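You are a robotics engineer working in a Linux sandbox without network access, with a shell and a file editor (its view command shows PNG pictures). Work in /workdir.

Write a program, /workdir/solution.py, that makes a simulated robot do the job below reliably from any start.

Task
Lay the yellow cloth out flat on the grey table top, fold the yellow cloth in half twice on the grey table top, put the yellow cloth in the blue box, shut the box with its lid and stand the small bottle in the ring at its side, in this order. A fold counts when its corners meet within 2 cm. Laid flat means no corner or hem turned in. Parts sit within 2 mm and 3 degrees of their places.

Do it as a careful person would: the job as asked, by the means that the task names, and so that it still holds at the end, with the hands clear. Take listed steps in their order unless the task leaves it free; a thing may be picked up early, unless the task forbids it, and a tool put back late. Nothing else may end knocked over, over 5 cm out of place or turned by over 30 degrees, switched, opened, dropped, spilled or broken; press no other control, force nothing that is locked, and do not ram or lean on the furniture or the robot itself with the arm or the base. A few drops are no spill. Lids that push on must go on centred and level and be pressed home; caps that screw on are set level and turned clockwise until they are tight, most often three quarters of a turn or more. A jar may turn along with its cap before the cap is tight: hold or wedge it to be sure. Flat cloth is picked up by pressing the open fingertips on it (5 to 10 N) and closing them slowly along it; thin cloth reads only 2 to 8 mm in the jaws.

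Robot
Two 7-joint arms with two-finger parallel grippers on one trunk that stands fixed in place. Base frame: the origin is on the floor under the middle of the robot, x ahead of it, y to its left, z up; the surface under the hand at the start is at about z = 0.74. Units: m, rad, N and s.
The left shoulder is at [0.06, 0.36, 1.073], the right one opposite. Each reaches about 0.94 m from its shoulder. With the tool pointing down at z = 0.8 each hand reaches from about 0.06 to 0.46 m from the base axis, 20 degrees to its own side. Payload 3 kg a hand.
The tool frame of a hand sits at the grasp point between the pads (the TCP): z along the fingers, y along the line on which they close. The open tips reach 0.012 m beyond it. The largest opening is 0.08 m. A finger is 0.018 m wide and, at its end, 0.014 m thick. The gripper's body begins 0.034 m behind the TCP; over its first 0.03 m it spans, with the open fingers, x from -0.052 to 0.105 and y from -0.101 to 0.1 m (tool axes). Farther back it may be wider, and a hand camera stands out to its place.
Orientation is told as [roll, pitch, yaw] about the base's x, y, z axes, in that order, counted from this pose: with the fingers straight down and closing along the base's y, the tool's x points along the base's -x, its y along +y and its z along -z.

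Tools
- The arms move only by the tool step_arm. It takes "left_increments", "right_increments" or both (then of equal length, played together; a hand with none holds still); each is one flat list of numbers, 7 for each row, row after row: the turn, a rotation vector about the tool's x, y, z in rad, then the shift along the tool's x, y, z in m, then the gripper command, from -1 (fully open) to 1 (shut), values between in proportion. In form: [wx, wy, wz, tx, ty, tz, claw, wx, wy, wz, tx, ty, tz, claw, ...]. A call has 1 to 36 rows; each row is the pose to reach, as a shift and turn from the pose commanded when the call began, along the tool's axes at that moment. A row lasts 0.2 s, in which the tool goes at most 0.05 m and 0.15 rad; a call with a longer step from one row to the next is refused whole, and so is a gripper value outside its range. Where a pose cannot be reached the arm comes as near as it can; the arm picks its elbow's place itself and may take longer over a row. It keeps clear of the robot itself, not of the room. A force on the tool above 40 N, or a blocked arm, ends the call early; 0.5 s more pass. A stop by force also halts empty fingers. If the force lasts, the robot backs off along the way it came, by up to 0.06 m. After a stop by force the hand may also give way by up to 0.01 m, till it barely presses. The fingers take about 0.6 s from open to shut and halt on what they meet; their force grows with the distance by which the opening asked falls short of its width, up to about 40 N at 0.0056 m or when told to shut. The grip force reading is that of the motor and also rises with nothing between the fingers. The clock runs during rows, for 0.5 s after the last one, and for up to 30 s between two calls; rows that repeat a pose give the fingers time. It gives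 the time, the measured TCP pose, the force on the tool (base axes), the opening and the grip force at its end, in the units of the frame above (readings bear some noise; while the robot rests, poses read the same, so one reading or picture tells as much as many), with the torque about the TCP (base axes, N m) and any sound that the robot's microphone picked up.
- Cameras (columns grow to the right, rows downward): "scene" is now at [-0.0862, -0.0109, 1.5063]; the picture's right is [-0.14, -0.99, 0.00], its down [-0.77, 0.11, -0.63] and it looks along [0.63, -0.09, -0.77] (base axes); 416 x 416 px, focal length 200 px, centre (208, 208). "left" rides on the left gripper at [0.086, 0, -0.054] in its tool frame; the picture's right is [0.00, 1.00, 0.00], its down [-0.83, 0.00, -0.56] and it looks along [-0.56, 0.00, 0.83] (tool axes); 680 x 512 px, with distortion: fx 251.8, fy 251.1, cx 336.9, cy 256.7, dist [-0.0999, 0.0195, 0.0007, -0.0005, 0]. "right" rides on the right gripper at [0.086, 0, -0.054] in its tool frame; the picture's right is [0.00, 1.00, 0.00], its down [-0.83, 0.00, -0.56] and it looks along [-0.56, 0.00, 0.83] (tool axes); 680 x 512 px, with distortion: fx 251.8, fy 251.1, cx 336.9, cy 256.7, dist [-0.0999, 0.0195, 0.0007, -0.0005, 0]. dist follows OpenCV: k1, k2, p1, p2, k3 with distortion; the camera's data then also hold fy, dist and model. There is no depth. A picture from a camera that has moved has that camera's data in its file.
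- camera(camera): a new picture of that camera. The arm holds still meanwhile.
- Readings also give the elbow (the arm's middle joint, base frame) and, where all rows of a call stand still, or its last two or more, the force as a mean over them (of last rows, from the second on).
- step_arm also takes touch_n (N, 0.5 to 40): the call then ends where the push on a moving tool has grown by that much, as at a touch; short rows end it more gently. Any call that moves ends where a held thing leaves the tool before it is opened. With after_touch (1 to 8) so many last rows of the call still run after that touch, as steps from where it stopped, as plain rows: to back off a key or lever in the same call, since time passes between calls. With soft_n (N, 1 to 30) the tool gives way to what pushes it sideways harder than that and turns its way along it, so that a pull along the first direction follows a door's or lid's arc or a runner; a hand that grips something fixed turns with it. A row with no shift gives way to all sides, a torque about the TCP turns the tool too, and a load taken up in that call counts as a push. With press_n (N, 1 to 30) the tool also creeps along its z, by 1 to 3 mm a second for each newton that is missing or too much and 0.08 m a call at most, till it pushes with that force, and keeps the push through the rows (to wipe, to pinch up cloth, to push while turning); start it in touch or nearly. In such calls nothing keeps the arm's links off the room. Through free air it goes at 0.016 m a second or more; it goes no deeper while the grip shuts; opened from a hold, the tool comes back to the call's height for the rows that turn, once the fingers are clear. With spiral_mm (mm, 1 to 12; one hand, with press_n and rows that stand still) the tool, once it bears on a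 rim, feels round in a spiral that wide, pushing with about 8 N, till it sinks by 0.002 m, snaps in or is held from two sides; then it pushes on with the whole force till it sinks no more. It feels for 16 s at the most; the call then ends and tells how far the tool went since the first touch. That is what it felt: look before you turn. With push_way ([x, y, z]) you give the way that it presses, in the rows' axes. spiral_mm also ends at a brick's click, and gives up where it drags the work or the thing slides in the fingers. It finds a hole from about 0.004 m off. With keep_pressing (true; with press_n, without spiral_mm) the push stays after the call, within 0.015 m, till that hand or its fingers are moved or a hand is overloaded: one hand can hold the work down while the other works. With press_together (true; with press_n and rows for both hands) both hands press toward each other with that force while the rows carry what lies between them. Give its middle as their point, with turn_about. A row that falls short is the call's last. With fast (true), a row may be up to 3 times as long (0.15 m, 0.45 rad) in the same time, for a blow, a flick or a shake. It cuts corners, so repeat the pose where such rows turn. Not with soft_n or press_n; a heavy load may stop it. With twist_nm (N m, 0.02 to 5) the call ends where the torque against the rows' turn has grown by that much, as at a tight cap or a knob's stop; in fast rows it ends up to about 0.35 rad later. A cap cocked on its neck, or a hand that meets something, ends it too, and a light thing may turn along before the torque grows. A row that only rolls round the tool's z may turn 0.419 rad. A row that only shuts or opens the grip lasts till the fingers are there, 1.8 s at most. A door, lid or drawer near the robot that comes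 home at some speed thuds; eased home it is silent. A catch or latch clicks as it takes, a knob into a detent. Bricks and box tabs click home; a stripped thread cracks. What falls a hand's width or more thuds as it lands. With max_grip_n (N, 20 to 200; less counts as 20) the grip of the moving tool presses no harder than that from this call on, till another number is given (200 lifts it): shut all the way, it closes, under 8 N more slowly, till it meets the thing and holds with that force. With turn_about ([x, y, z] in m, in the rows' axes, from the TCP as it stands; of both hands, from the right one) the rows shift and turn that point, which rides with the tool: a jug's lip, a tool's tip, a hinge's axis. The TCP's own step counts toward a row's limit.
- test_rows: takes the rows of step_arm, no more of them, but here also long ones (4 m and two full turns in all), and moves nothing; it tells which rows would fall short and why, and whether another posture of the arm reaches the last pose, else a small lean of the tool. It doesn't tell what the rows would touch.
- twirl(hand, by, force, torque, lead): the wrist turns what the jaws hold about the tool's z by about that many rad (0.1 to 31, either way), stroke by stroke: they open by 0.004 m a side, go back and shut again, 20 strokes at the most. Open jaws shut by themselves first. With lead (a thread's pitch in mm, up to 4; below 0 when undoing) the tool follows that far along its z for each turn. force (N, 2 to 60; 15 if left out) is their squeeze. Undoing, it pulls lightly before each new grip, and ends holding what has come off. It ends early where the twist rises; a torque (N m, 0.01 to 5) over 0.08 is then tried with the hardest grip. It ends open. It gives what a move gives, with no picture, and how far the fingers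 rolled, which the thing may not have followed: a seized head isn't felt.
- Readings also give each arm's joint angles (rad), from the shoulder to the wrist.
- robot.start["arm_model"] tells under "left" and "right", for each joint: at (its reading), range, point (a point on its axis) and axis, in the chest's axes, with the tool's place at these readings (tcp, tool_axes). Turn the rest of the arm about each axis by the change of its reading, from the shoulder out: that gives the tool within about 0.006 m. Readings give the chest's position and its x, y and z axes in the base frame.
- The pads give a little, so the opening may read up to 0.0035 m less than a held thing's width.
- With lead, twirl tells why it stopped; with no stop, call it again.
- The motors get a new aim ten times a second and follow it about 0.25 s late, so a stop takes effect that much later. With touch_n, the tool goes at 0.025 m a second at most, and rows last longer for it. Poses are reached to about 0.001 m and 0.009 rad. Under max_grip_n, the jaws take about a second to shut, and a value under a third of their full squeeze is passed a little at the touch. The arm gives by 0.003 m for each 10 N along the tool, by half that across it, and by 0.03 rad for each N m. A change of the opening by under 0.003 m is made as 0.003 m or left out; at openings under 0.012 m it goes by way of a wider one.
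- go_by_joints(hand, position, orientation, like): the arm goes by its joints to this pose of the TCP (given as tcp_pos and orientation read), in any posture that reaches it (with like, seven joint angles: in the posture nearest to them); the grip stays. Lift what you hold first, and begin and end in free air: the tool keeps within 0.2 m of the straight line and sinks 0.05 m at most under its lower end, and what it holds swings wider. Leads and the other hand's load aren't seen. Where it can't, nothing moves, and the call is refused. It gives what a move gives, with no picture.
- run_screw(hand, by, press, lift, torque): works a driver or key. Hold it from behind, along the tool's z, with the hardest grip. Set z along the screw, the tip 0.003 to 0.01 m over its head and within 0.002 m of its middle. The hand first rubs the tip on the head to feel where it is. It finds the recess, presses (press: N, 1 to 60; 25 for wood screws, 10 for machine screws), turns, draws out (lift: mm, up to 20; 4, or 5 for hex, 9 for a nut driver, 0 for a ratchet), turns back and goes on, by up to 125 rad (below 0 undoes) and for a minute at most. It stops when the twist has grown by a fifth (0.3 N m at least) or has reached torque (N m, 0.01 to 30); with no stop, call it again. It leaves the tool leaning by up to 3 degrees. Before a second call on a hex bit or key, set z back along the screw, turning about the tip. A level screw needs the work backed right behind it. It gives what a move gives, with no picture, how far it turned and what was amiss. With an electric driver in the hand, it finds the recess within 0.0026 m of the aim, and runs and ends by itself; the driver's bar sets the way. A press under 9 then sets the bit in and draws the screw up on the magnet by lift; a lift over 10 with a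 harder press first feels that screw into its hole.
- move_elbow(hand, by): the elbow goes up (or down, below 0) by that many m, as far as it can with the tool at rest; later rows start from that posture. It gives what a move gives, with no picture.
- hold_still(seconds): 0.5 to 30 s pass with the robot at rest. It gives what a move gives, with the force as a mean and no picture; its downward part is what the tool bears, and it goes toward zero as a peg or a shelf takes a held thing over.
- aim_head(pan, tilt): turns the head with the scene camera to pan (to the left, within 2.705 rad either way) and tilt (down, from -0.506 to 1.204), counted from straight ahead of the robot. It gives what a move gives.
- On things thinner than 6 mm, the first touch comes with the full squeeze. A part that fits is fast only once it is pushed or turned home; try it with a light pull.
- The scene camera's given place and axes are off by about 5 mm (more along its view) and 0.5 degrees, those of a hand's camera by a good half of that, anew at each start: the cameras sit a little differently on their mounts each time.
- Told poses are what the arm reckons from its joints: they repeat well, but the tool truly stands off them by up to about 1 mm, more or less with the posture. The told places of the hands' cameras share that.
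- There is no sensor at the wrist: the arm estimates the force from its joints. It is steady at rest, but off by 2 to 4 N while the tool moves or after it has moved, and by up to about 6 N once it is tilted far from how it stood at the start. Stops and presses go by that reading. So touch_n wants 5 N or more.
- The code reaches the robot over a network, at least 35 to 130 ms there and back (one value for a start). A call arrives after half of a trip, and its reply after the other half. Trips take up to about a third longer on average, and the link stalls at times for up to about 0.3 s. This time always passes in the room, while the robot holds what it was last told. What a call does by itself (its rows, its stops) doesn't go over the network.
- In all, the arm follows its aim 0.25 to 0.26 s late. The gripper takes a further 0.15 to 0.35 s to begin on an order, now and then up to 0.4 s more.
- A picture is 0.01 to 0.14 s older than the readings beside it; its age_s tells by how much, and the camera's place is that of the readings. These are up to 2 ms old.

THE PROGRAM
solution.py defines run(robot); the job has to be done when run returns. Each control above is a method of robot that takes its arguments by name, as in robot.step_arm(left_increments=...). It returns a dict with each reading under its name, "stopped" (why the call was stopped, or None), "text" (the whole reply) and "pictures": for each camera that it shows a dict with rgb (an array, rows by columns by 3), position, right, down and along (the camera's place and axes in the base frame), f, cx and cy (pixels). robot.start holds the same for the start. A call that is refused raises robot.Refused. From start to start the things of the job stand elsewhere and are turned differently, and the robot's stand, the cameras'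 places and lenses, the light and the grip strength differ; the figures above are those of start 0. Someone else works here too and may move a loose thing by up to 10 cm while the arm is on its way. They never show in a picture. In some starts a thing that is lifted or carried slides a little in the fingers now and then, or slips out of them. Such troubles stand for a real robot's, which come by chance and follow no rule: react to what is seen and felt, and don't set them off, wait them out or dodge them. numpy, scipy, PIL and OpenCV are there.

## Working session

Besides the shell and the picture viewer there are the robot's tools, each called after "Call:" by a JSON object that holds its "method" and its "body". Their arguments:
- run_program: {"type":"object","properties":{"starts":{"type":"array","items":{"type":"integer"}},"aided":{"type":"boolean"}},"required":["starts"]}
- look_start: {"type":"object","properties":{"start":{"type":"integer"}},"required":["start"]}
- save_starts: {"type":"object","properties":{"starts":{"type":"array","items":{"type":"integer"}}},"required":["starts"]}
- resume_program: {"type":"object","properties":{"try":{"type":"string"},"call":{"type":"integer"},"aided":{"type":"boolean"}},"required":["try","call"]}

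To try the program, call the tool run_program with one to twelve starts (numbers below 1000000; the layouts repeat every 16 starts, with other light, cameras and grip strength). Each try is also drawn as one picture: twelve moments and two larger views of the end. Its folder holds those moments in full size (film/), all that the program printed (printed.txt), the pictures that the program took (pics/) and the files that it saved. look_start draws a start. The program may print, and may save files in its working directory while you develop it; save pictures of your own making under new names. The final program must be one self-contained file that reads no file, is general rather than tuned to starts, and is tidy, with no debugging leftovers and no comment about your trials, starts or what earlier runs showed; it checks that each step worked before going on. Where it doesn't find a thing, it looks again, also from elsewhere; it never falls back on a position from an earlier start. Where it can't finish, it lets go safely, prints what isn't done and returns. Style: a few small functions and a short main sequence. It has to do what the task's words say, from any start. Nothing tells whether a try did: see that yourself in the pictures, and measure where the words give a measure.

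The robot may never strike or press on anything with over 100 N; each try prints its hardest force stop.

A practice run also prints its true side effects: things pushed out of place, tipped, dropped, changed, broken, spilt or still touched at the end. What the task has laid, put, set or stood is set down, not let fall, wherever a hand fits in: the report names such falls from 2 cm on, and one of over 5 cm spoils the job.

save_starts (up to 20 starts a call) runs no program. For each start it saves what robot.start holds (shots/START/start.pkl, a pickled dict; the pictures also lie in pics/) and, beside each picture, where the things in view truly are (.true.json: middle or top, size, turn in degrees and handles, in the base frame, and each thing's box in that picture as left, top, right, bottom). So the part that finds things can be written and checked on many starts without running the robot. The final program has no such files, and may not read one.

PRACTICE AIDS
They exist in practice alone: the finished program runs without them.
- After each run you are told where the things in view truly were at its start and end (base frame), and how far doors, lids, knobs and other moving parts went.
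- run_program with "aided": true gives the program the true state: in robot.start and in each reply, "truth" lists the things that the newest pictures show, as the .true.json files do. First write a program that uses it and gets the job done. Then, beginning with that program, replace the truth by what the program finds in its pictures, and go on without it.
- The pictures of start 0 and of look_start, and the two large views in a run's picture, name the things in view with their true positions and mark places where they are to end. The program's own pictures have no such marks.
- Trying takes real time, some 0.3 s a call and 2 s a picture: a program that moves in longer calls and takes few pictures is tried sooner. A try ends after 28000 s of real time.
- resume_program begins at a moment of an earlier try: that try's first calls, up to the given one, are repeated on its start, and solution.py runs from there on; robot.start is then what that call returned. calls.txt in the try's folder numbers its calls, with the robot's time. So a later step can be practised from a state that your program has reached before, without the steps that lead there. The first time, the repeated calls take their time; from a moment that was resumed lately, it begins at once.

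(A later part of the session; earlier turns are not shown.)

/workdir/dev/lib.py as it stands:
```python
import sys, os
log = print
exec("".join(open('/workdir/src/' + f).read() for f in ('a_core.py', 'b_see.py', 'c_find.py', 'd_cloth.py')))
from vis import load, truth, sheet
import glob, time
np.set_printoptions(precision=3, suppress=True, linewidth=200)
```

```bash
cd /workdir; cat src/d_*.py
```

```text
# ---------------------------------------------------------------- the cloth

# The least and the most that the sides measure, how blunt a corner may be, and the share of the rectangle that is filled.
SHAPES = {"flat": ((0.274, 0.274), (0.292, 0.292), 0.013, 0.96),
          "folded once": ((0.136, 0.272), (0.152, 0.291), 0.0125, 0.93),
          "folded twice": ((0.136, 0.134), (0.156, 0.153), 0.017, 0.928),
          "boxed": ((0.132, 0.122), (0.162, 0.158), 0.03, 0.86)}


class Cloth:
    """The cloth's outline as seen from above."""

    def __init__(self, plan):
        if see_cloth(plan) is None:
            raise Failed("the cloth is not where it should be")
        self.plan, self.outline = plan, plan.outlines(plan.yellow)[0]
        self.depth = plan.depth(plan.filled(self.outline))
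        self.room = plan.depth(~cv2.morphologyEx((plan.blue | plan.orange).astype(np.uint8), cv2.MORPH_OPEN, np.ones((7, 7))).astype(bool))
        hull = cv2.convexHull(self.outline.astype(np.float32))
        self.tips = cv2.approxPolyDP(hull, 0.006, True)[:, 0].astype(float)
        self.frame = cv2.boxPoints(cv2.minAreaRect(hull)).astype(float)
        self.centre = self.frame.mean(0)

    def corner(self, *ways):
        """Where the two edges meet that face these ways."""
        tip = self.outline[np.argmax(self.outline @ sum(ways))]
        edges = self.outline[norm(self.outline - tip) < 0.02]
        return sum(way * np.mean(np.sort(edges @ way)[-len(edges) // 3:]) for way in ways)

    def sides(self):
        """The two sides of the enclosing rectangle as vectors: the one ahead and the one to the left."""
        sides = self.frame - np.roll(self.frame, 1, 0)
        return np.array([max(sides, key=lambda side: side[axis] / norm(side)) for axis in (0, 1)])

    def measures(self, shape, slack=0):
        """Whether the outline is a rectangle of the size of a shape, with all its corners there."""
        least, most, blunt, filled = SHAPES[shape]
        sides, gaps = norm(self.sides()), norm(self.outline[:, None] - self.frame).min(0)
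        log("measures", shape, sides, gaps, round(area(self.outline) / sides.prod(), 3))
        return ((sides > least).all() and (sides < most).all() and gaps.max() < blunt + slack / 5
                and area(self.outline) > (filled - slack) * sides.prod())

    def ledge(self, way, along, start, margin):
        """How far inside the outline the top layer ends near a corner, where shade turns to light; zero if it does not."""
        back, inward = np.meshgrid(start + np.arange(16) / 1000, np.arange(46) / 1000)
        xy = self.corner(way, along) - back[..., None] * along - inward[..., None] * way
        light = np.log(self.plan.at(self.plan.rgb[..., 0], xy) + 1.0)
        rise = ((light[3:] - light[:-3]) * (self.plan.at(self.depth, xy)[:-3] > margin)).mean(1)
        return (rise.argmax() + 1.5) / 1000 * (rise.max() > 0.04)

    def corners_meet(self, slack):
        """The top layer goes round the others, so it ends a little short on the left; ahead it should be flush."""
        ahead, left = self.sides() / norm(self.sides())[:, None]
        short, back = self.ledge(left, ahead, 0.009, 0.006), self.ledge(ahead, left, 0.022, 0.004)
        log("ledges", short, back)
        return slack > 0.035 or 0 < short < 0.016 + slack / 10 and back <= slack / 2

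    def lies_in(self, box):
        around = abs(norm(self.plan.xy - self.centre) - 0.09) < 0.01
        return abs(spun(self.centre - box[:2], -box[3])).max() < BOX / 2 and self.plan.blue[around].mean() > 0.3

    def point(self, tip):
        """The angle that the cloth fills at a tip, and the way the tip points."""
        around = norm(self.plan.xy - tip) < 0.04
        inside = self.plan.xy[around & (self.depth > 0)]
        return 2 * PI * len(inside) / around.sum(), bearing(tip - inside.mean(0))

    def spot(self, tip, closing, inset):
        """The place nearest to a tip at which both fingertips stand on the cloth."""
        xy = self.plan.xy[self.depth > inset + 0.008]
        xy = xy[np.min([self.plan.at(self.depth, xy + s * GAP / 2 * unit(closing)) for s in (-1, 1)], 0) > inset]
        if not len(xy):
            raise Failed("the cloth offers no place to pinch")
        return xy[norm(xy - tip).argmin()]


def hand_for(xy):
    return "left" if xy[1] > 0.1 else "right"


def view_cloth(rig, xy, z=TABLE + 0.004):
    """Look down on the cloth, starting where it is expected."""
    for _ in range(4):
        hand = hand_for(xy)
        out = outward(hand, xy - [0.06, 0])
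        rig.travel({hand: aim(hand, xy - [0.06, 0] + out * (np.clip(norm(out), 0.47, 0.76) / norm(out) - 1), 1.05, 0, 0.08, lean=0)})
        plan = Plan(rig.picture(hand), z, xy, 0.34, 0.001)
        seen = see_cloth(plan)
        if seen is not None and norm(seen - xy) < 0.1:
            return Cloth(plan)
        xy = search(rig, "cloth", see_cloth, z) if seen is None else seen
    raise Failed("the cloth cannot be seen well")


def pinch(rig, poses, gap=GAP, layers=1):
    """Press the open fingertips on the cloth and close them along it. Returns how many layers each hand holds."""
    force = min(5 + 4 * layers, 15)
    rig.travel({h: np.r_[p[:2], 0.82, p[3:6], gap] for h, p in poses.items()})
    rig.move({h: [np.r_[p[:2], 0.757 + 0.003 * layers, p[3:6]]] for h, p in poses.items()}, step=0.004, touch_n=10)
    rig.jaws(poses, gap, hold=6, press_n=force)
    try:
        rig.jaws(poses, 0, rows=3, hold=1, press_n=force, max_grip_n=40)
    except Slipped:
        rig.jaws(poses, 0, hold=2, press_n=force)
    rig.move({h: [raised(rig.pose(h), 0.015)] for h in poses}, step=0.015)
    if not all(map(rig.holds, poses)):
        raise Failed("the pinch caught no cloth")
    return max(round(rig.width(h) / LAYER) for h in poses)


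def unpinch(rig, hands, gap=0.045):
    rig.jaws(hands, gap, hold=2)
    rig.move({h: [raised(rig.pose(h), 0.06)] for h in hands}, step=0.03)


def smooth_out(rig, hands, gap, shift=(0, 0), force=5):
    """Undo a pinch: press the fingertips down and open them along the cloth."""
    rig.jaws(hands, 0, hold=5, press_n=force)
    rig.jaws(hands, gap, rows=7, hold=2, shift=shift, press_n=force)
    rig.move({h: [raised(rig.pose(h), 0.06)] for h in hands}, step=0.03)


def hanging_length(rig, camera, top):
    """How much cloth hangs below the fingertips."""
    pic = rig.picture(camera)
    facing, into_space = swung(pic, top, (pic["position"] - top) * [1, 1, 0])
    plan = Plan(facing, top[2], top, 0.42, 0.003)
    plan.yellow &= norm((into_space(plan.xy) - top)[..., :2]) < 0.22
    if see_cloth(plan) is None:
        raise Failed("no cloth hangs from the fingers")
    return np.clip(top[2] - 0.015 - into_space(plan.outlines(plan.yellow)[0])[:, 2].min(), 0.1, 0.36)


def drape(length):
    """How far on and how high the held end goes while hanging cloth is laid down without sliding."""
    laid = length * np.array([0.05, 0.15, 0.3, 0.48, 0.65, 0.83, 1])
    bend = 0.45 * laid
    height = np.hypot(bend, length - laid) - bend
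    return np.c_[np.r_[0, laid + bend * np.arccosh(1 + height / bend)], TABLE + 0.02 + np.r_[length - 0.005, height]]


def best_tip(cloth):
    """The hand and pose that pinch the tip most like a free corner, with a little chance in the choice."""
    def merit(tip):
        room = cloth.plan.at(cloth.room, tip)
        return -abs(cloth.point(tip)[0] - 1.3) + DICE.normal(0, 0.15) - 40 * max(0, 0.04 - room) - 10 * max(0, lean(tip))
    def lean(xy):
        return lean_needed(hand_for(xy), xy, TABLE + 0.016)
    tip = max(cloth.tips, key=merit)
    hand, way = hand_for(tip), cloth.point(tip)[1]
    upright, ahead = -0.25 < lean(tip) <= 0, bearing(outward(hand, tip))
    yaw = ahead + wrap(way - PI / 2 - ahead, PI) if upright else ahead
    xy = cloth.spot(tip, yaw + PI / 2, DICE.uniform(0.01, 0.016))
    return hand, aim(hand, xy, TABLE + 0.016, yaw, lean=0 if upright else lean(xy)), way


def drag_out(rig, cloth, near):
    """Hang the cloth from one tip and draw it out across the free part of the table."""
    hand, pose, way = best_tip(cloth)
    other, side, x = OTHER[hand], SIDE[hand], near + 0.1
    rig.travel({other: aim(other, [0.62, -0.38 * side], 1.0, side * PI / 2, 0.08, lean=0.95, toward=side * PI / 2)})
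    layers = pinch(rig, {hand: pose})
    yaw = 0 if side * np.sin(way - pose[3]) < 0 else -side * PI
    rig.go(hand, aim(hand, pose, 0.95, pose[3]), aim(hand, pose + [0.05, 0, 0, 0, 0, 0], 1.15, pose[3]),
           aim(hand, [x, 0.3 * side], 1.22, yaw), hold=3)
    length = hanging_length(rig, other, rig.pose(hand)[:3])
    log("DRAG", hand, layers, round(length, 3), pose, way)
    path = drape(length) - [length, 0]
    path = np.vstack([path[0] + [-0.09, 0.025], path[:-1] - [0.04, 0], [0, 0.775]])
    rig.go(hand, *(aim(hand, [x, -side * (0.1 + on)], z, yaw) for on, z in path), step=0.025)
    unpinch(rig, [hand])


def best_edge(cloth, near):
    """The flaw of the stretch most like a whole side, the poses that pinch its ends, and whether the cloth lies beyond."""
    def usable(hand, pose):
        fingers = pose[:2] + np.outer([-1, 1], unit(pose[3] + PI / 2)) * (GAP / 2 + 0.007)
        return norm(outward(hand, pose)) < 0.785 and pose[0] > near and cloth.plan.at(cloth.room, fingers).min() > 0.013
    found = [(np.inf, None, False)]
    for left in cloth.tips:
        for right in cloth.tips:
            along = bearing(left - right)
            if abs(along - PI / 2) > 0.9 or not 0.2 < norm(left - right) < 0.305:
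                continue
            poses = {h: aim(h, cloth.spot(tip, along + PI / 2, 0.009), TABLE, along - PI * (h == "left"), lean=0)
                     for h, tip in (("left", left), ("right", right))}
            if norm(poses["left"][:2] - poses["right"][:2]) > 0.17 and all(usable(*item) for item in poses.items()):
                beyond = np.mean((cloth.plan.xy[cloth.depth > 0] - right) @ unit(along - PI / 2) > 0)
                flaw = abs(norm(left - right) - CLOTH) / 0.03 + min(beyond, 1 - beyond) / 0.06
                flaw += sum(max(0, abs(cloth.point(tip)[0] - PI / 2) - 0.15) for tip in (left, right)) / 0.6
                found.append((flaw + DICE.uniform(0, 0.3), poses, beyond > 0.5))
    return min(found, key=lambda edge: edge[0])


def carry_spread(rig, places, wider=0.0, **options):
    """Move both hands side by side through places given as x, z and perhaps a forward lean."""
    span = norm((rig.pose("left") - rig.pose("right"))[:2]) + wider
    return rig.move({h: [aim(h, [x, SIDE[h] * span / 2], z, -SIDE[h] * PI / 2, None, *lean, toward=0)
                         for x, z, *lean in places] for h in SIDE}, **options)


def hang_spread(rig, poses, near):
    """Lift the cloth by two pinches and stretch it between the hands. Returns how many layers they hold."""
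    layers = pinch(rig, poses)
    carry_spread(rig, [(near + 0.08, 0.87), (near + 0.08, 1.1)], step=0.03)
    taut = carry_spread(rig, [(near + 0.08, 1.1)], wider=0.05, step=0.004, touch_n=6)
    carry_spread(rig, [(near + 0.08, 1.1)], wider=-0.006, hold=2)
    log("SPREAD", layers, taut, round(norm(poses["left"][:2] - poses["right"][:2]), 3), round(norm((rig.pose("left") - rig.pose("right"))[:2]), 3))
    return layers


def lay_away(rig, near):
    """Lay the hanging cloth down away from the robot, which leaves its lower end in front."""
    path = drape(hanging_length(rig, "scene", np.array([near + 0.08, 0, 1.1])))
    carry_spread(rig, [(near + 0.01, path[0, 1] + 0.02)], hold=2)
    carry_spread(rig, [(near + min(0.045 + on, 0.24), max(z, 0.78)) for on, z in path], step=0.025)
    unpinch(rig, SIDE)


def lay_flat(rig, near):
    """Lay the cloth that hangs by a whole side toward the robot and smooth out the pinched ridges."""
    far, path = near + ROOM - 0.08, drape(CLOTH - GAP - 0.01)
    carry_spread(rig, [(far + 0.015, path[0, 1] + 0.03, 0.8)], hold=3)
    carry_spread(rig, [(far - on, z, max(0, 0.75 - 5.5 * on)) for on, z in path], step=0.025)
    smooth_out(rig, SIDE, GAP, (0.002 - GAP / 2, 0))


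def unfold(rig, cloth, near, dragged):
    """One move toward a flat cloth. Returns whether the move was a drag."""
    flaw, poses, beyond = best_edge(cloth, near)
    fairly_open = area(cloth.outline) > 0.6 * CLOTH ** 2
    log("EDGE", round(flaw, 2), beyond, fairly_open)
    if flaw > 4.5 or not (fairly_open or dragged):
        drag_out(rig, cloth, near)
        return True
    if hang_spread(rig, poses, near) == 1 and flaw < 1.2 and fairly_open and beyond:
        lay_flat(rig, near)
    else:
        lay_away(rig, near)
    return False


# By the number of layers: each hand's corner and its distance from it along the edge, the jaws' gap, how far
# inside the edge it pinches, and where it sets down: short of the far edge, to the side, and at what height.
FOLDS = {1: ({"right": (0, 0.014), "left": (1, -0.014)}, 0.034, 0.023, 0.061, 0.005, 0.774),
         2: ({"right": (0, 0.08)}, 0.048, 0.03, 0.06, 0.001, 0.783)}


def fold(rig, cloth, way, across, layers):
    """Pinch one edge, flip it over and take it to the edge ahead. Returns whether the pinch held all layers.

    The flip drags the cloth, so the far corners are measured again on the way. The edge is set down short
    of them; the opening fingers then roll the pinched hem out over the rest of the way.
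    """
    def poses(corners, turn, *places):
        edge = unit(bearing(corners[1] - corners[0]))
        return {h: [aim(h, corners[i] + along * edge + on * spun(way, turn), z,
                        in_range(h, corners[i], bearing(along * across) + turn), *gap) for on, z, *gap in places]
                for h, (i, along) in holds.items()}

    def far_corners(on):
        pics = [rig.picture(h) for h in holds]
        return np.array([Cloth(Plan(pics[-i], cloth.plan.z, start[i] + on * way, 0.065, 0.0005)).corner(side * across, way)
                         for i, side in enumerate((-1, 1))])

    holds, gap, inset, short, aside, z = FOLDS[layers]
    start, far = (np.array([cloth.corner(side * across, end * way) for side in (-1, 1)]) for end in (-1, 1))
    rig.travel({h: pose for h, (pose,) in poses(start, 0, (inset + 0.025 + DRAGGED, 0.85, gap)).items()})
    before = far_corners(CLOTH)
    if pinch(rig, {h: pose for h, (pose,) in poses(start, 0, (inset, TABLE + 0.016)).items()}, gap, layers) < layers:
        smooth_out(rig, holds, gap)
        return False
    rig.move(poses(start, 0, (inset, 0.81), (inset - 0.04, 0.862), (inset + 0.025, 0.85)), step=0.022, hold=1)
    slid = far_corners(CLOTH - DRAGGED) - before
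    if norm(slid + DRAGGED * way).max() > 0.05:
        raise Failed("the far corners are not where they should be")
    goal = far + slid + aside * across
    turn = wrap(bearing(goal[1] - goal[0]) - bearing(far[1] - far[0]))
    free = (goal.mean(0) - rig.pose("right")[:2]) @ spun(way, turn)
    short += np.clip(2.5 * (0.1145 - free), 0, 0.025) * (layers == 2)
    log("FOLD", layers, start.ravel(), goal.ravel(), slid.ravel(), round(turn, 3), round(free, 4), round(short, 4))
    rig.move(poses(goal, turn, (-short - 0.015, 0.812), (-short, z)), step=0.02)
    rig.jaws(holds, 0.02, hold=2)
    rig.move(poses(goal, turn, (0.02 - short, z, 0.045), (0.06 - short, z), (0.07 - short, z + 0.05)), step=0.012)
    return True


def lift_folded(rig, cloth):
    """Pinch all layers of the folded cloth into a ridge beside its last fold."""
    ahead, left = cloth.sides()
    xy = cloth.centre + left * (0.058 / norm(left) - 0.5)
    return pinch(rig, {"right": aim("right", xy, TABLE + 0.025, bearing(ahead))}, 0.08, layers=4)


# The way down of the folded cloth (ahead, left, height): its hanging open side trails, so that no corner tucks under.
LANDING = np.array([(0.014, 0.082, 0.9), (0.014, 0.082, 0.836), (0.01, 0.055, 0.818), (0.005, 0.028, 0.804), (0, 0, 0.783), (0, 0, 0.772)])


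def landing(xy, yaw):
    return [aim("right", xy[:2] + spun(place[:2], yaw), place[2], yaw) for place in LANDING]


def carry_folded(rig, xy, yaw):
    here = rig.pose("right")
    rig.go("right", aim("right", here, 0.9, here[3]), aim("right", [0.64, -0.38], 0.9, (here[3] + yaw) / 2),
           landing(xy, yaw)[0], step=0.035, hold=1)


def set_folded(rig, xy, yaw):
    rig.go("right", landing(xy, yaw)[1])
    rig.go("right", *landing(xy, yaw)[2:], step=0.005, touch_n=8)
    smooth_out(rig, ["right"], 0.08, -0.015 * unit(yaw + PI / 2), force=9)


def into_box(rig, cloth, box):
    if lift_folded(rig, cloth) < 4:
        return smooth_out(rig, ["right"], 0.08, force=9)
    xy, yaw = box, wrap(box[3], PI / 2)
    carry_folded(rig, xy, yaw)
    seen, _, share = fit_square([rig.picture("right")], box, [])
    log("hover", seen - box, share)
    if share < 0.2 or norm(seen[:2] - box[:2]) > 0.006:
        xy, yaw = cloth.centre, bearing(cloth.sides()[0])
        carry_folded(rig, xy, yaw)
    set_folded(rig, xy, yaw)


def out_of_box(rig, cloth, near):
    lift_folded(rig, cloth)
    carry_folded(rig, np.array([near + 0.12, -0.05]), 0)
    set_folded(rig, np.array([near + 0.12, -0.05]), 0)


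def box_cloth(rig, known):
    """Look at the cloth and make the move that its shape calls for. Returns whether it lies twice folded in the box.

    A poor fold is shaken out and made anew. The test eases for a shape that has passed it before, and after many misses.
    """
    folds, near = known["folds"], known["near"]
    cloth = view_cloth(rig, known["cloth"], TABLE + (0.004, 0.01, 0.018)[folds])
    log("ROUND", folds, round(rig.state["clock"]), corners(rig))
    boxed = cloth.lies_in(known["box"])
    shape = "boxed" if boxed else ("flat", "folded once", "folded twice")[folds]
    slack = 0.02 * (shape == known["passed"]) + 0.005 * max(0, known["misses"] - 2)
    good = cloth.measures(shape, slack) and (cloth.corners_meet(slack) if folds == 2 else not boxed)
    known.update(cloth=np.array([near + 0.14, 0]), passed=shape if good else None)
    ahead, left = cloth.sides() / norm(cloth.sides())[:, None]
    if not good:
        known.update(folds=0, misses=known["misses"] + (folds > 0))
        known["dragged"] = out_of_box(rig, cloth, near) if boxed else unfold(rig, cloth, near, known["dragged"])
    elif folds < 2:
        known["folds"] += fold(rig, cloth, *((left, ahead, 2) if folds else (ahead, left, 1)))
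    elif not boxed:
        known["box"] = find_box(rig)
        into_box(rig, cloth, known["box"])
        known["cloth"] = rig.pose("right")[:2]
    return good and boxed
```

```bash
cd /workdir; cat src/e_*.py src/f_*.py src/z_debug.py
```

```text
# ---------------------------------------------------------------- the lid and the bottle

def pick_up(rig, see, point, pose, size):
    """Close the right hand on a located thing, making sure on the way down that it is still there."""
    rig.travel({"right": raised(pose, 0.05)})
    for height in (0.05, 0):
        touched = height == 0 and rig.go("right", pose, step=0.005, touch_n=8)
        if touched or norm(look_closely(rig, see, point, 0.06)[1] - point) > 0.008:
            raise Failed("the thing has moved")
    rig.jaws(["right"], 0, max_grip_n=40)
    if abs(rig.width("right") - size) > 0.005:
        release(rig)
        raise Failed("the grip missed")
    return rig.pose("right")


def lower(rig, pose, above):
    """Lower the load from above a pose until it touches; returns how far above the pose it stayed."""
    rig.go("right", raised(pose, above), step=0.03)
    rig.go("right", raised(pose, -0.012), step=0.002, touch_n=5)
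    return rig.pose("right")[2] - pose[2]


def fit_in(rig, home, above, play):
    """Lower the load into its seat, feeling round for it if it lands on the rim."""
    if lower(rig, home, above) > play:
        rig.jaws(["right"], 0, hold=2, press_n=7, spiral_mm=5)
    log("high", rig.pose("right")[2] - home[2])
    if rig.pose("right")[2] - home[2] > play:
        raise Failed("it did not go home")


def release(rig):
    rig.jaws(["right"], 0.055, rows=3, hold=2)
    here = rig.pose("right")
    rig.go("right", np.r_[here[:3] - 0.07 * axes(here)[:, 2], here[3:]], step=0.025)


def set_down(rig, pose, height=0.11):
    here = rig.pose("right")
    rig.go("right", raised(here, max(0, pose[2] + height - here[2])), raised(pose, height))
    lower(rig, pose, 0.03)
    release(rig)


def place(rig, grip, how, *where):
    """Put a gripped thing in its place and let go; if that fails, set it back where it was taken."""
    try:
        how(rig, grip, *where)
    except Failed:
        if rig.holds("right"):
            set_down(rig, grip)
        raise
    release(rig)


def knob_grip(point):
    """Far out the tool must lean; it then has its camera on the high side."""
    lean = lean_needed("right", point, point[2])
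    yaw = bearing(outward("right", point)) + (PI if lean_needed("right", point, TABLE) > 0 else 0.5)
    return aim("right", point, point[2] + 0.001, yaw, 0.06, lean)


def moved_along(pose, held, goal):
    """The tool's pose that takes a held thing from one pose to another."""
    turn = axes(goal) @ axes(held).T
    return pose_of(goal[:3] + turn @ (pose[:3] - held[:3]), turn @ axes(pose), pose[3] + goal[3] - held[3])


def lid_in_hand(rig, guess):
    lid, _, share = fit_square([rig.picture("right")], guess, [2, 4, 5])
    log("lid", lid, share)
    if share < 0.35:
        raise Failed("the lid's outline is unclear")
    return lid


def seat_lid(rig, grip, box):
    """Carry the gripped lid level to the box, see how it sits in the hand, and lower it in."""
    lid = lid_in_hand(rig, np.r_[grip[:2], LID_ON_TABLE])
    turn = bearing(outward("right", box)) + 0.5 - grip[3]
    yaw = lid[3] + turn + wrap(box[3] - lid[3] - turn, PI / 2)
    via = np.array([0.55, max(lid[1], box[1], -0.68)])
    way = [np.r_[lid[:2] + (via - lid[:2]) * min(1, 2 * t), 0.87, lid[3] + (yaw - lid[3]) * t, 0, 0] for t in np.linspace(0, 1, 5)]
    way += [np.r_[box[:2], z, yaw, 0, 0] for z in (0.87, LID_ON_BOX + 0.025)]
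    rig.go("right", *(moved_along(grip, lid, goal) for goal in way), hold=1)
    pose = rig.pose("right")
    fit_in(rig, moved_along(pose, lid_in_hand(rig, moved_along(lid, grip, pose)), raised(way[-1], -0.025)), 0.01, 0.002)


def shut_box(rig, known):
    """One attempt to shut the box. A lid that lies askew on it is first taken back to the table."""
    knob = find(rig, "lid", see_knob, KNOB_Z, knob_grip)
    log("knob", knob)
    if knob[2] > KNOB_Z + 0.008 and "lid" in known:
        pick_up(rig, see_knob, knob, knob_grip(knob), KNOB)
        set_down(rig, knob_grip(known["lid"]))
        return False
    known["lid"], known["box"] = knob, find_box(rig)
    place(rig, pick_up(rig, see_knob, knob, knob_grip(knob), KNOB), seat_lid, known["box"])
    home = np.r_[known["box"][:2], KNOB_Z + LID_ON_BOX - LID_ON_TABLE]
    off = locate(rig, see_knob, home, knob_grip) - home
    log("knob off", off)
    return norm(off[:2]) < 0.008 and abs(off[2]) < 0.004


def bottle_grip(point, by_wall=False):
    """The camera is on the open side; by the wall on the right, the hand also leans away from it."""
    pose = aim("right", point, point[2] - 0.015, -PI / 2, 0.06, max(0, lean_needed("right", point, point[2])))
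    pose[4] -= 0.12 * (by_wall or point[1] < BY_WALL)
    return pose


def right_bottle(rig, cap):
    """Take the fallen bottle by its body, turn it cap up and stand it on the free part of the table."""
    rig.travel({"right": bottle_grip(cap + [0, 0.02, 0.18])})
    plan = Plan(rig.picture("right"), cap[2], cap, 0.09, 0.001)
    body = np.dstack(np.meshgrid(np.linspace(0.02, 0.07, 20), np.linspace(-0.013, 0.013, 14)))
    foot = max(np.linspace(-PI, PI, 180), key=lambda way: plan.at(plan.rgb.min(2), cap[:2] + spun(body, way)).mean())
    pose = aim("right", cap[:2] + 0.027 * unit(foot), cap[2] + 0.002, in_range("right", cap, foot), 0.05, 0.4, foot)
    log("lying", foot, pose)
    if pose[1] < BY_WALL and np.sin(foot) > -0.8:
        raise Failed("the bottle lies too near the wall for the hand")
    grip = pick_up(rig, see_cap, cap, pose, BOTTLE)
    rig.go("right", raised(grip, 0.9 - grip[2]), aim("right", [0.7, -0.35], 0.9, -PI / 2, lean=0.4, toward=PI / 2))
    set_down(rig, aim("right", [0.7, -0.28], CAP_Z - 0.027, -PI / 2, lean=PI / 2 - 0.4, toward=PI / 2), 0.06)


def insert_bottle(rig, grip, cap, ring):
    along = axes(grip)[:2, 1]
    foot = cap[:2] + along * ((grip[:2] - cap[:2]) @ along)
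    home = np.r_[grip[:3] + np.r_[ring - foot, CAP_IN_RING - cap[2]], grip[3:]]
    rig.go("right", raised(grip, home[2] + 0.08 - grip[2]), raised(home, 0.08), raised(home, 0.05), step=0.03)
    fit_in(rig, home, 0.04, 0.01)


def stand_bottle(rig, known):
    """One attempt to stand the bottle in the ring. Returns whether it was already seen to stand there."""
    cap = find(rig, "bottle", see_cap, CAP_Z, bottle_grip)
    lid = search(rig, "lid", see_knob, KNOB_Z + LID_ON_BOX - LID_ON_TABLE)
    box, pics = measure_box(rig, lid, LID_ON_BOX)
    off = min(norm(box[:2] + spun(RING_PLACE, box[3] + side * PI / 2) - cap[:2]) for side in range(4))
    log("cap", cap, off, box)
    if off < 0.006 and abs(cap[2] - CAP_IN_RING) < 0.005:
        return True
    floor = LID_ON_BOX if abs(spun(cap[:2] - box[:2], -box[3])).max() < BOX / 2 else TABLE
    if cap[2] < floor + 0.045:
        right_bottle(rig, cap)
    else:
        ring = fit_ring(pics, box)
        log("ring", ring)
        place(rig, pick_up(rig, see_cap, cap, bottle_grip(cap, ring[1] < BY_WALL), BOTTLE), insert_bottle, cap, ring)
    return False


# ---------------------------------------------------------------- the job

def let_go(rig):
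    """Lower whatever is held until it touches, open the hands and take them clear."""
    for hand in SIDE:
        with suppress(Failed):
            if rig.holds(hand):
                rig.go(hand, raised(rig.pose(hand), 0.775 - rig.pose(hand)[2]), step=0.005, touch_n=6)
    with suppress(Failed):
        if shut := [hand for hand in SIDE if rig.gap[hand] == 0]:
            unpinch(rig, shut, 0.055)
    with suppress(Failed):
        rig.park(*SIDE)


def persist(rig, attempt, known, tries):
    """Repeat an attempt until it reports its step as done."""
    for _ in range(tries):
        try:
            if attempt(rig, known):
                return True
        except (Failed, IndexError, ValueError) as why:
            print(f"{attempt.__name__}: {why}")
            let_go(rig)
    return False


def run(robot):
    rig, known = Rig(robot), {}
    steps = [("survey the table", survey, 4),
             ("lay the cloth flat, fold it twice and put it in the box", box_cloth, 80),
             ("shut the box", shut_box, 8),
             ("stand the bottle in the ring", stand_bottle, 10)]
    while steps and persist(rig, steps[0][1], known, steps[0][2]):
        steps.pop(0)
    let_go(rig)
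    print("Not done: " + "; ".join(name for name, *_ in steps) if steps else "All done.")


# ---- DEBUG
import pickle, builtins, sys, time
LOG = open("log.txt", "w")
def log(*a):
    builtins.print(*a, file=LOG, flush=True)
np.set_printoptions(precision=4, suppress=True, linewidth=220)
def _caller():
    f = sys._getframe(2); names = []
    while f and len(names) < 4:
        n = f.f_code.co_name
        if n not in ("move", "go", "play", "jaws", "_play", "_say", "travel", "<lambda>", "<listcomp>", "<dictcomp>", "picture", "_picture") : names.append(n)
        if n == "run": break
        f = f.f_back
    return names
_init0, _play0 = Rig.__init__, Rig.play
def _init(self, robot):
    _init0(self, robot); self.n = 0; self.truth = robot.start.get("truth"); self.calls = 0
def _thing(self, name):
    tr = self.truth
    if not tr: return None
    tr = tr["things"] if isinstance(tr, dict) else tr
    return next((t for t in tr if t["name"] == name), None)
def _play(self, paths, **kw):
    try:
        return _play0(self, paths, **kw)
    finally:
        _say(self, paths)
def _say(self, paths):
    s = self.state; r = s["stopped"]
    out = []
    for h, w in paths.items():
        err = norm(self.pose(h)[:3] - w[-1][:3])
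        out.append(f"{h[0].upper()} {self.pose(h).round(3)} F={s[h+'_contact_force']} w={s[h+'_grip_width']} gf={s[h+'_grip_force']:.0f} E={np.round(s[h+'_elbow'],2)} q={np.round(s[h+'_joint angles'],1)}" + (f" SHORT {err:.3f}" if err > 0.012 and not r else ""))
    snd = [l for l in s["text"].split("\n") if "sound" in l.lower() or "heard" in l.lower()]
    log("t=%.1f" % s["clock"], _caller()[0], *out, "STOP " + r[:90] if r else "", *snd)
def _picture(self, camera, tag=None):
    r = self.robot.camera(camera=camera)
    pic = r["pictures"][camera]
    pic = {**pic, **{key: np.array(pic[key], float) for key in ("position", "right", "down", "along")}}
    self.n += 1
    if camera == "right": pic = remounted(pic, self.mount)
    tag = tag or "-".join(_caller()[:2][::-1])
    self.truth = r.get("truth")
    pickle.dump(dict(pic=pic, truth=self.truth, pose={h: self.pose(h) for h in SIDE}, mount=self.mount, state={k: v for k, v in self.state.items() if k not in ("pictures", "arm_model")}), open(f"s{self.n:03d}_{camera}_{tag}.pkl", "wb"))
    t = self.thing("yellow cloth")
    log("  shot", self.n, camera, tag, *([t["own_corners"], t["lies_open"]] if t else []))
    return pic
Rig.__init__, Rig.play, Rig.picture, Rig.thing = _init, _play, _picture, _thing

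def print(*a):
    log("PRINT", *a); builtins.print(*a)

def variant():
    L = open("/tmp/queue").read().split("\n"); open("/tmp/queue", "w").write("\n".join(L[1:])); log("VARIANT", L[0]); return L[0]

def corners(g):
    t = g.thing("yellow cloth")
    if not t: return ""
    c = np.array(t["own_corners"]) * 1000
    d = norm(c[:, None, :2] - c[:, :2])
    if d.max() < 90:
        c = c[np.argsort(-c[:, 2])]
        return "PACK %d " % d.max() + " ".join(str(v) for v in (c - [*c[2:, :2].mean(0), 740]).round().astype(int))
    pairs = sorted(d[np.triu_indices(4, 1)])
    if pairs[1] < 50: return "STRIP %d %d" % (pairs[0], pairs[1])
    return "open %s sides %s" % (t["lies_open"], np.round(pairs[:4]).astype(int))
```

```bash
cd /workdir/dev; cat f2f.py; python f2f.py ../runs/114_* | head -70; cat f2g.py; cat show.py; cat sum.sh
```

```text
from vis import *
import sys,re
ims=[];mids=[];pre=[]
for r in sys.argv[1:]:
    L=open(r+'/log.txt').read().split('\n')
    for i,l in enumerate(L):
        if l.startswith('FOLD 2'):
            n=lambda l:int(l.split()[1])
            before=[n(x) for x in L[:i] if x.startswith('  shot') and 'view_cloth' in x][-1]
            mid=[n(x) for x in L[:i] if x.startswith('  shot')][-1]
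            after=[n(x) for x in L[i:] if x.startswith('  shot') and 'view_cloth' in x]
            if not after: continue
            f=lambda k:glob.glob(f'{r}/s{k:03d}*')[0]
            c0,cm,c1=[np.array(truth(load(f(k)),'yellow cloth')['own_corners'])*1000 for k in (before,mid,after[0])]
            o=np.argsort(c0[:,1]); o=[*sorted(o[:2],key=lambda k:c0[k,2]),*sorted(o[2:],key=lambda k:-c0[k,2])]
            c0,cm,c1=c0[o],cm[o],c1[o]
            tcp=load(f(mid))['pose']['right'][:3]*1000
            w=[x for x in L[:i] if ' pinch ' in x][-1]; z=np.r_[c1[2:,:2].mean(0),740]
            I=lambda a:'('+','.join(str(int(round(x))) for x in a)+')'
            print(r[-11:],mid,*l.split()[-2:],'strip R',I(c0[1]-c0[0]),'L',I(c0[2]-c0[3]),'mid outer',I(cm[0]-tcp),'inner',I(cm[1]-tcp),'end',*[I(p-z) for p in c1[:3]],'d',round(c1[1,1]-c1[0,1]),*re.findall(r'w=([0-9.]+)',w))
            ims.append(f(after[0])); mids.append(f(mid)); pre.append(f(before))
open('/tmp/files','w').write(' '.join(ims)); open('/tmp/mids','w').write(' '.join(mids)); open('/tmp/pre','w').write(' '.join(pre))
114_start25 33 0.1272 0.06 strip R (3,9,6) L (-2,3,14) mid outer (46,-14,-33) inner (30,-36,-8) end (2,-14,23) (0,14,18) (0,2,11) d 28 0.0067
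114_start25 57 0.1309 0.06 strip R (10,9,10) L (-3,4,13) mid outer (36,-18,-29) inner (47,-24,-6) end (-12,-5,30) (-5,8,17) (-1,3,12) d 13 0.0095
114_start25 78 0.1253 0.06 strip R (7,-15,8) L (-4,2,16) mid outer (42,-13,-8) inner (44,-28,-10) end (-10,0,24) (-2,24,10) (0,-2,10) d 24 0.01
114_start25 95 0.1129 0.0641 strip R (14,11,9) L (2,3,5) mid outer (41,-13,-16) inner (43,-23,6) end (-10,8,19) (-5,22,12) (1,2,8) d 14 0.0067
114_start25 115 0.1212 0.06 strip R (5,10,4) L (-2,1,5) mid outer (40,-28,-20) inner (43,-26,-3) end (-8,-8,26) (-4,6,24) (0,2,9) d 13 0.0081
114_start26 28 0.1194 0.06 strip R (5,2,7) L (1,1,5) mid outer (49,-17,-22) inner (47,-30,-9) end (-6,2,25) (-2,20,12) (0,0,8) d 17 0.0084
114_start26 51 0.1208 0.06 strip R (5,9,9) L (0,6,5) mid outer (50,-17,-24) inner (53,-18,-9) end (-2,-8,26) (3,6,17) (0,3,10) d 14 0.0081
114_start27 27 0.1221 0.06 strip R (7,10,6) L (-2,5,14) mid outer (40,-22,-25) inner (47,-23,-1) end (-7,-6,22) (-4,6,18) (0,2,11) d 12 0.01
114_start28 22 0.1192 0.06 strip R (-6,12,16) L (-9,3,13) mid outer (54,-25,-15) inner (44,-26,1) end (4,-8,22) (-2,6,14) (-4,2,9) d 13 0.0083
114_start28 46 0.1222 0.06 strip R (-4,8,18) L (-11,-2,18) mid outer (51,-11,-2) inner (48,-28,-1) end (0,-3,21) (-4,20,3) (-4,-1,9) d 23 0.008
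114_start28 91 0.1209 0.06 strip R (-6,9,20) L (-8,3,13) mid outer (55,-15,-5) inner (44,-29,0) end (0,-10,26) (-6,16,9) (-2,0,8) d 25 0.008
114_start28 119 0.1158 0.06 strip R (2,12,14) L (-13,6,14) mid outer (43,-24,-27) inner (50,-22,-5) end (-3,6,21) (-3,16,15) (-5,4,9) d 10 0.0099
114_start28 145 0.1244 0.06 strip R (6,12,9) L (-5,1,9) mid outer (45,-22,-24) inner (51,-24,1) end (-6,-4,22) (-2,6,15) (-2,0,10) d 10 0.0096
114_start31 22 0.1157 0.06 strip R (6,6,4) L (-3,4,6) mid outer (42,-18,-29) inner (48,-23,0) end (-10,6,22) (-8,18,14) (-2,2,8) d 13 0.0086
114_start31 53 0.1222 0.06 strip R (9,1,10) L (-7,4,11) mid outer (41,-4,-15) inner (48,-15,-7) end (-10,-6,23) (-9,16,12) (-2,-1,10) d 22 0.0085
114_start31 66 0.1178 0.06 strip R (1,11,11) L (-12,6,13) mid outer (45,-21,-22) inner (50,-21,0) end (0,-3,21) (0,8,14) (-6,3,9) d 11 0.0087
114_start33 23 0.1211 0.06 strip R (10,10,6) L (-8,6,14) mid outer (39,-13,-4) inner (35,-26,4) end (-12,5,20) (-10,29,3) (-2,3,9) d 24 0.0073
114_start33 36 0.1122 0.0658 strip R (10,9,13) L (0,5,8) mid outer (47,-9,-13) inner (42,-20,13) end (-14,14,25) (-10,26,10) (0,2,10) d 12 0.0066
114_start33 57 0.1102 0.0708 strip R (6,5,5) L (-2,7,10) mid outer (47,-4,-18) inner (45,-10,10) end (-16,4,23) (-14,14,13) (0,4,11) d 9 0.008
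114_start33 74 0.1229 0.06 strip R (14,11,5) L (-1,6,6) mid outer (43,-15,-16) inner (43,-23,-6) end (-14,1,23) (-9,15,14) (-1,3,10) d 14 0.008
114_start33 130 0.1218 0.06 strip R (6,16,14) L (-1,4,10) mid outer (40,-24,-22) inner (43,-26,-3) end (-10,-6,29) (-8,8,21) (0,2,12) d 14 0.0077
114_start34 81 0.1118 0.0667 strip R (5,13,9) L (-6,8,13) mid outer (40,-25,-36) inner (51,-21,0) end (-8,0,24) (-1,2,14) (-2,4,8) d 2 0.0081
114_start34 105 0.1163 0.06 strip R (3,8,4) L (-5,4,10) mid outer (49,-23,-20) inner (52,-17,-8) end (-5,-2,23) (-6,13,20) (-1,2,12) d 15 0.0081
114_start35 22 0.1195 0.06 strip R (4,12,15) L (-5,4,15) mid outer (47,-20,-16) inner (36,-26,8) end (0,-4,21) (2,11,12) (0,2,8) d 15 0.0077
114_start36 27 0.1231 0.06 strip R (3,-20,6) L (-5,4,13) mid outer (46,-11,-13) inner (44,-25,-12) end (-12,-18,25) (-13,10,15) (-1,-1,12) d 28 0.0103
114_start36 51 0.1283 0.06 strip R (13,11,2) L (-3,5,7) mid outer (47,-5,-18) inner (44,-22,8) end (-14,-8,24) (-6,8,21) (-1,2,9) d 15 0.0069
114_start36 70 0.1277 0.06 strip R (7,9,4) L (-4,8,8) mid outer (42,-18,-27) inner (49,-23,-3) end (-7,-2,26) (-3,10,18) (-2,4,10) d 12 0.0097
114_start36 93 0.1239 0.06 strip R (7,15,2) L (0,3,11) mid outer (41,-24,-29) inner (48,-23,-11) end (-12,-6,26) (-8,5,25) (0,2,12) d 11 0.0092
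114_start38 39 0.1297 0.06 strip R (12,12,5) L (-6,4,13) mid outer (47,-11,-14) inner (40,-25,12) end (-10,-6,23) (-2,8,18) (-2,2,12) d 14 0.007
114_start38 66 0.126 0.06 strip R (11,13,13) L (-5,6,5) mid outer (43,-20,-24) inner (51,-25,2) end (-6,-4,23) (2,9,12) (-3,3,7) d 13 0.0082
114_start38 79 0.127 0.06 strip R (4,10,17) L (-6,5,5) mid outer (46,-20,-24) inner (51,-23,-3) end (-8,-6,24) (-2,6,17) (-2,2,9) d 12 0.0086
from lib import *
import re,ast
rows=[]
for f in sorted(glob.glob('../runs/104_*/log.txt')+glob.glob('../runs/112_*/log.txt')+glob.glob('../runs/114_*/log.txt')):
    T=open(f).read().split('\nROUND ')
    for i,t in enumerate(T[:-1]):
        if t.startswith('1 '):
            L=t.split('\n'); P=[l for l in L if ' pinch ' in l]
            if not P or 'far_corners' not in t: continue
            s=[l for l in L if l.startswith('  shot')][0]
            c=np.array(ast.literal_eval(s[s.index('[['):s.index(']]')+2]))*1000
            o=np.argsort(c[:,1]); R=sorted(c[o[:2]],key=lambda p:p[2]); 
            p=np.array([float(x) for x in re.findall(r'[-0-9.]+',P[-3].split('[')[1].split(']')[0])]); F=np.array([unit(p[3]),unit(p[3]+PI/2)])
            w=float(re.findall(r'w=([0-9.]+)',P[-1])[0])*1000
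            a=F@(p[:2]*1000-R[0][:2]); b=F@(R[1]-R[0])[:2]
            again=T[i-1].startswith('1 ')
            rows.append((w,f"{f[8:19]} w {w:.1f} {'again' if again else '     '} tcp-outer {a[0]:.0f} {a[1]:.0f}  top-outer {b[0]:.0f} {b[1]:.0f} z {R[0][2]-740:.0f} {R[1][2]-740:.0f}"))
for w,r in sorted(rows): print(r)
from vis import *
import sys
# show.py cols width files...
cols,w=int(sys.argv[1]),int(sys.argv[2]); ims=[]
for f in sys.argv[3:]:
    d=load(f); im=d['pic']['rgb']; im=cv2.resize(im,(w,int(w*im.shape[0]/im.shape[1])),interpolation=cv2.INTER_AREA)
    im=cv2.convertScaleAbs(im,alpha=min(2.0,110/np.median(im)))
    cv2.putText(im,'/'.join(f.split('/')[-2:])[:-4],(2,12),0,.42,(0,255,0)); ims.append(im)
sheet(ims,cols)
#!/bin/bash
r=$1; shift
for s in "$@"; do echo "== $s"; grep -E "^(${K:-near|DRAG|SPREAD|PRINT|FOLD})" /workdir/runs/${r}_start$s/log.txt | sed -E "s/array//g; s/ +/ /g; s/\[ /[/g; s/'//g" | cut -c1-${W:-100}; done
```

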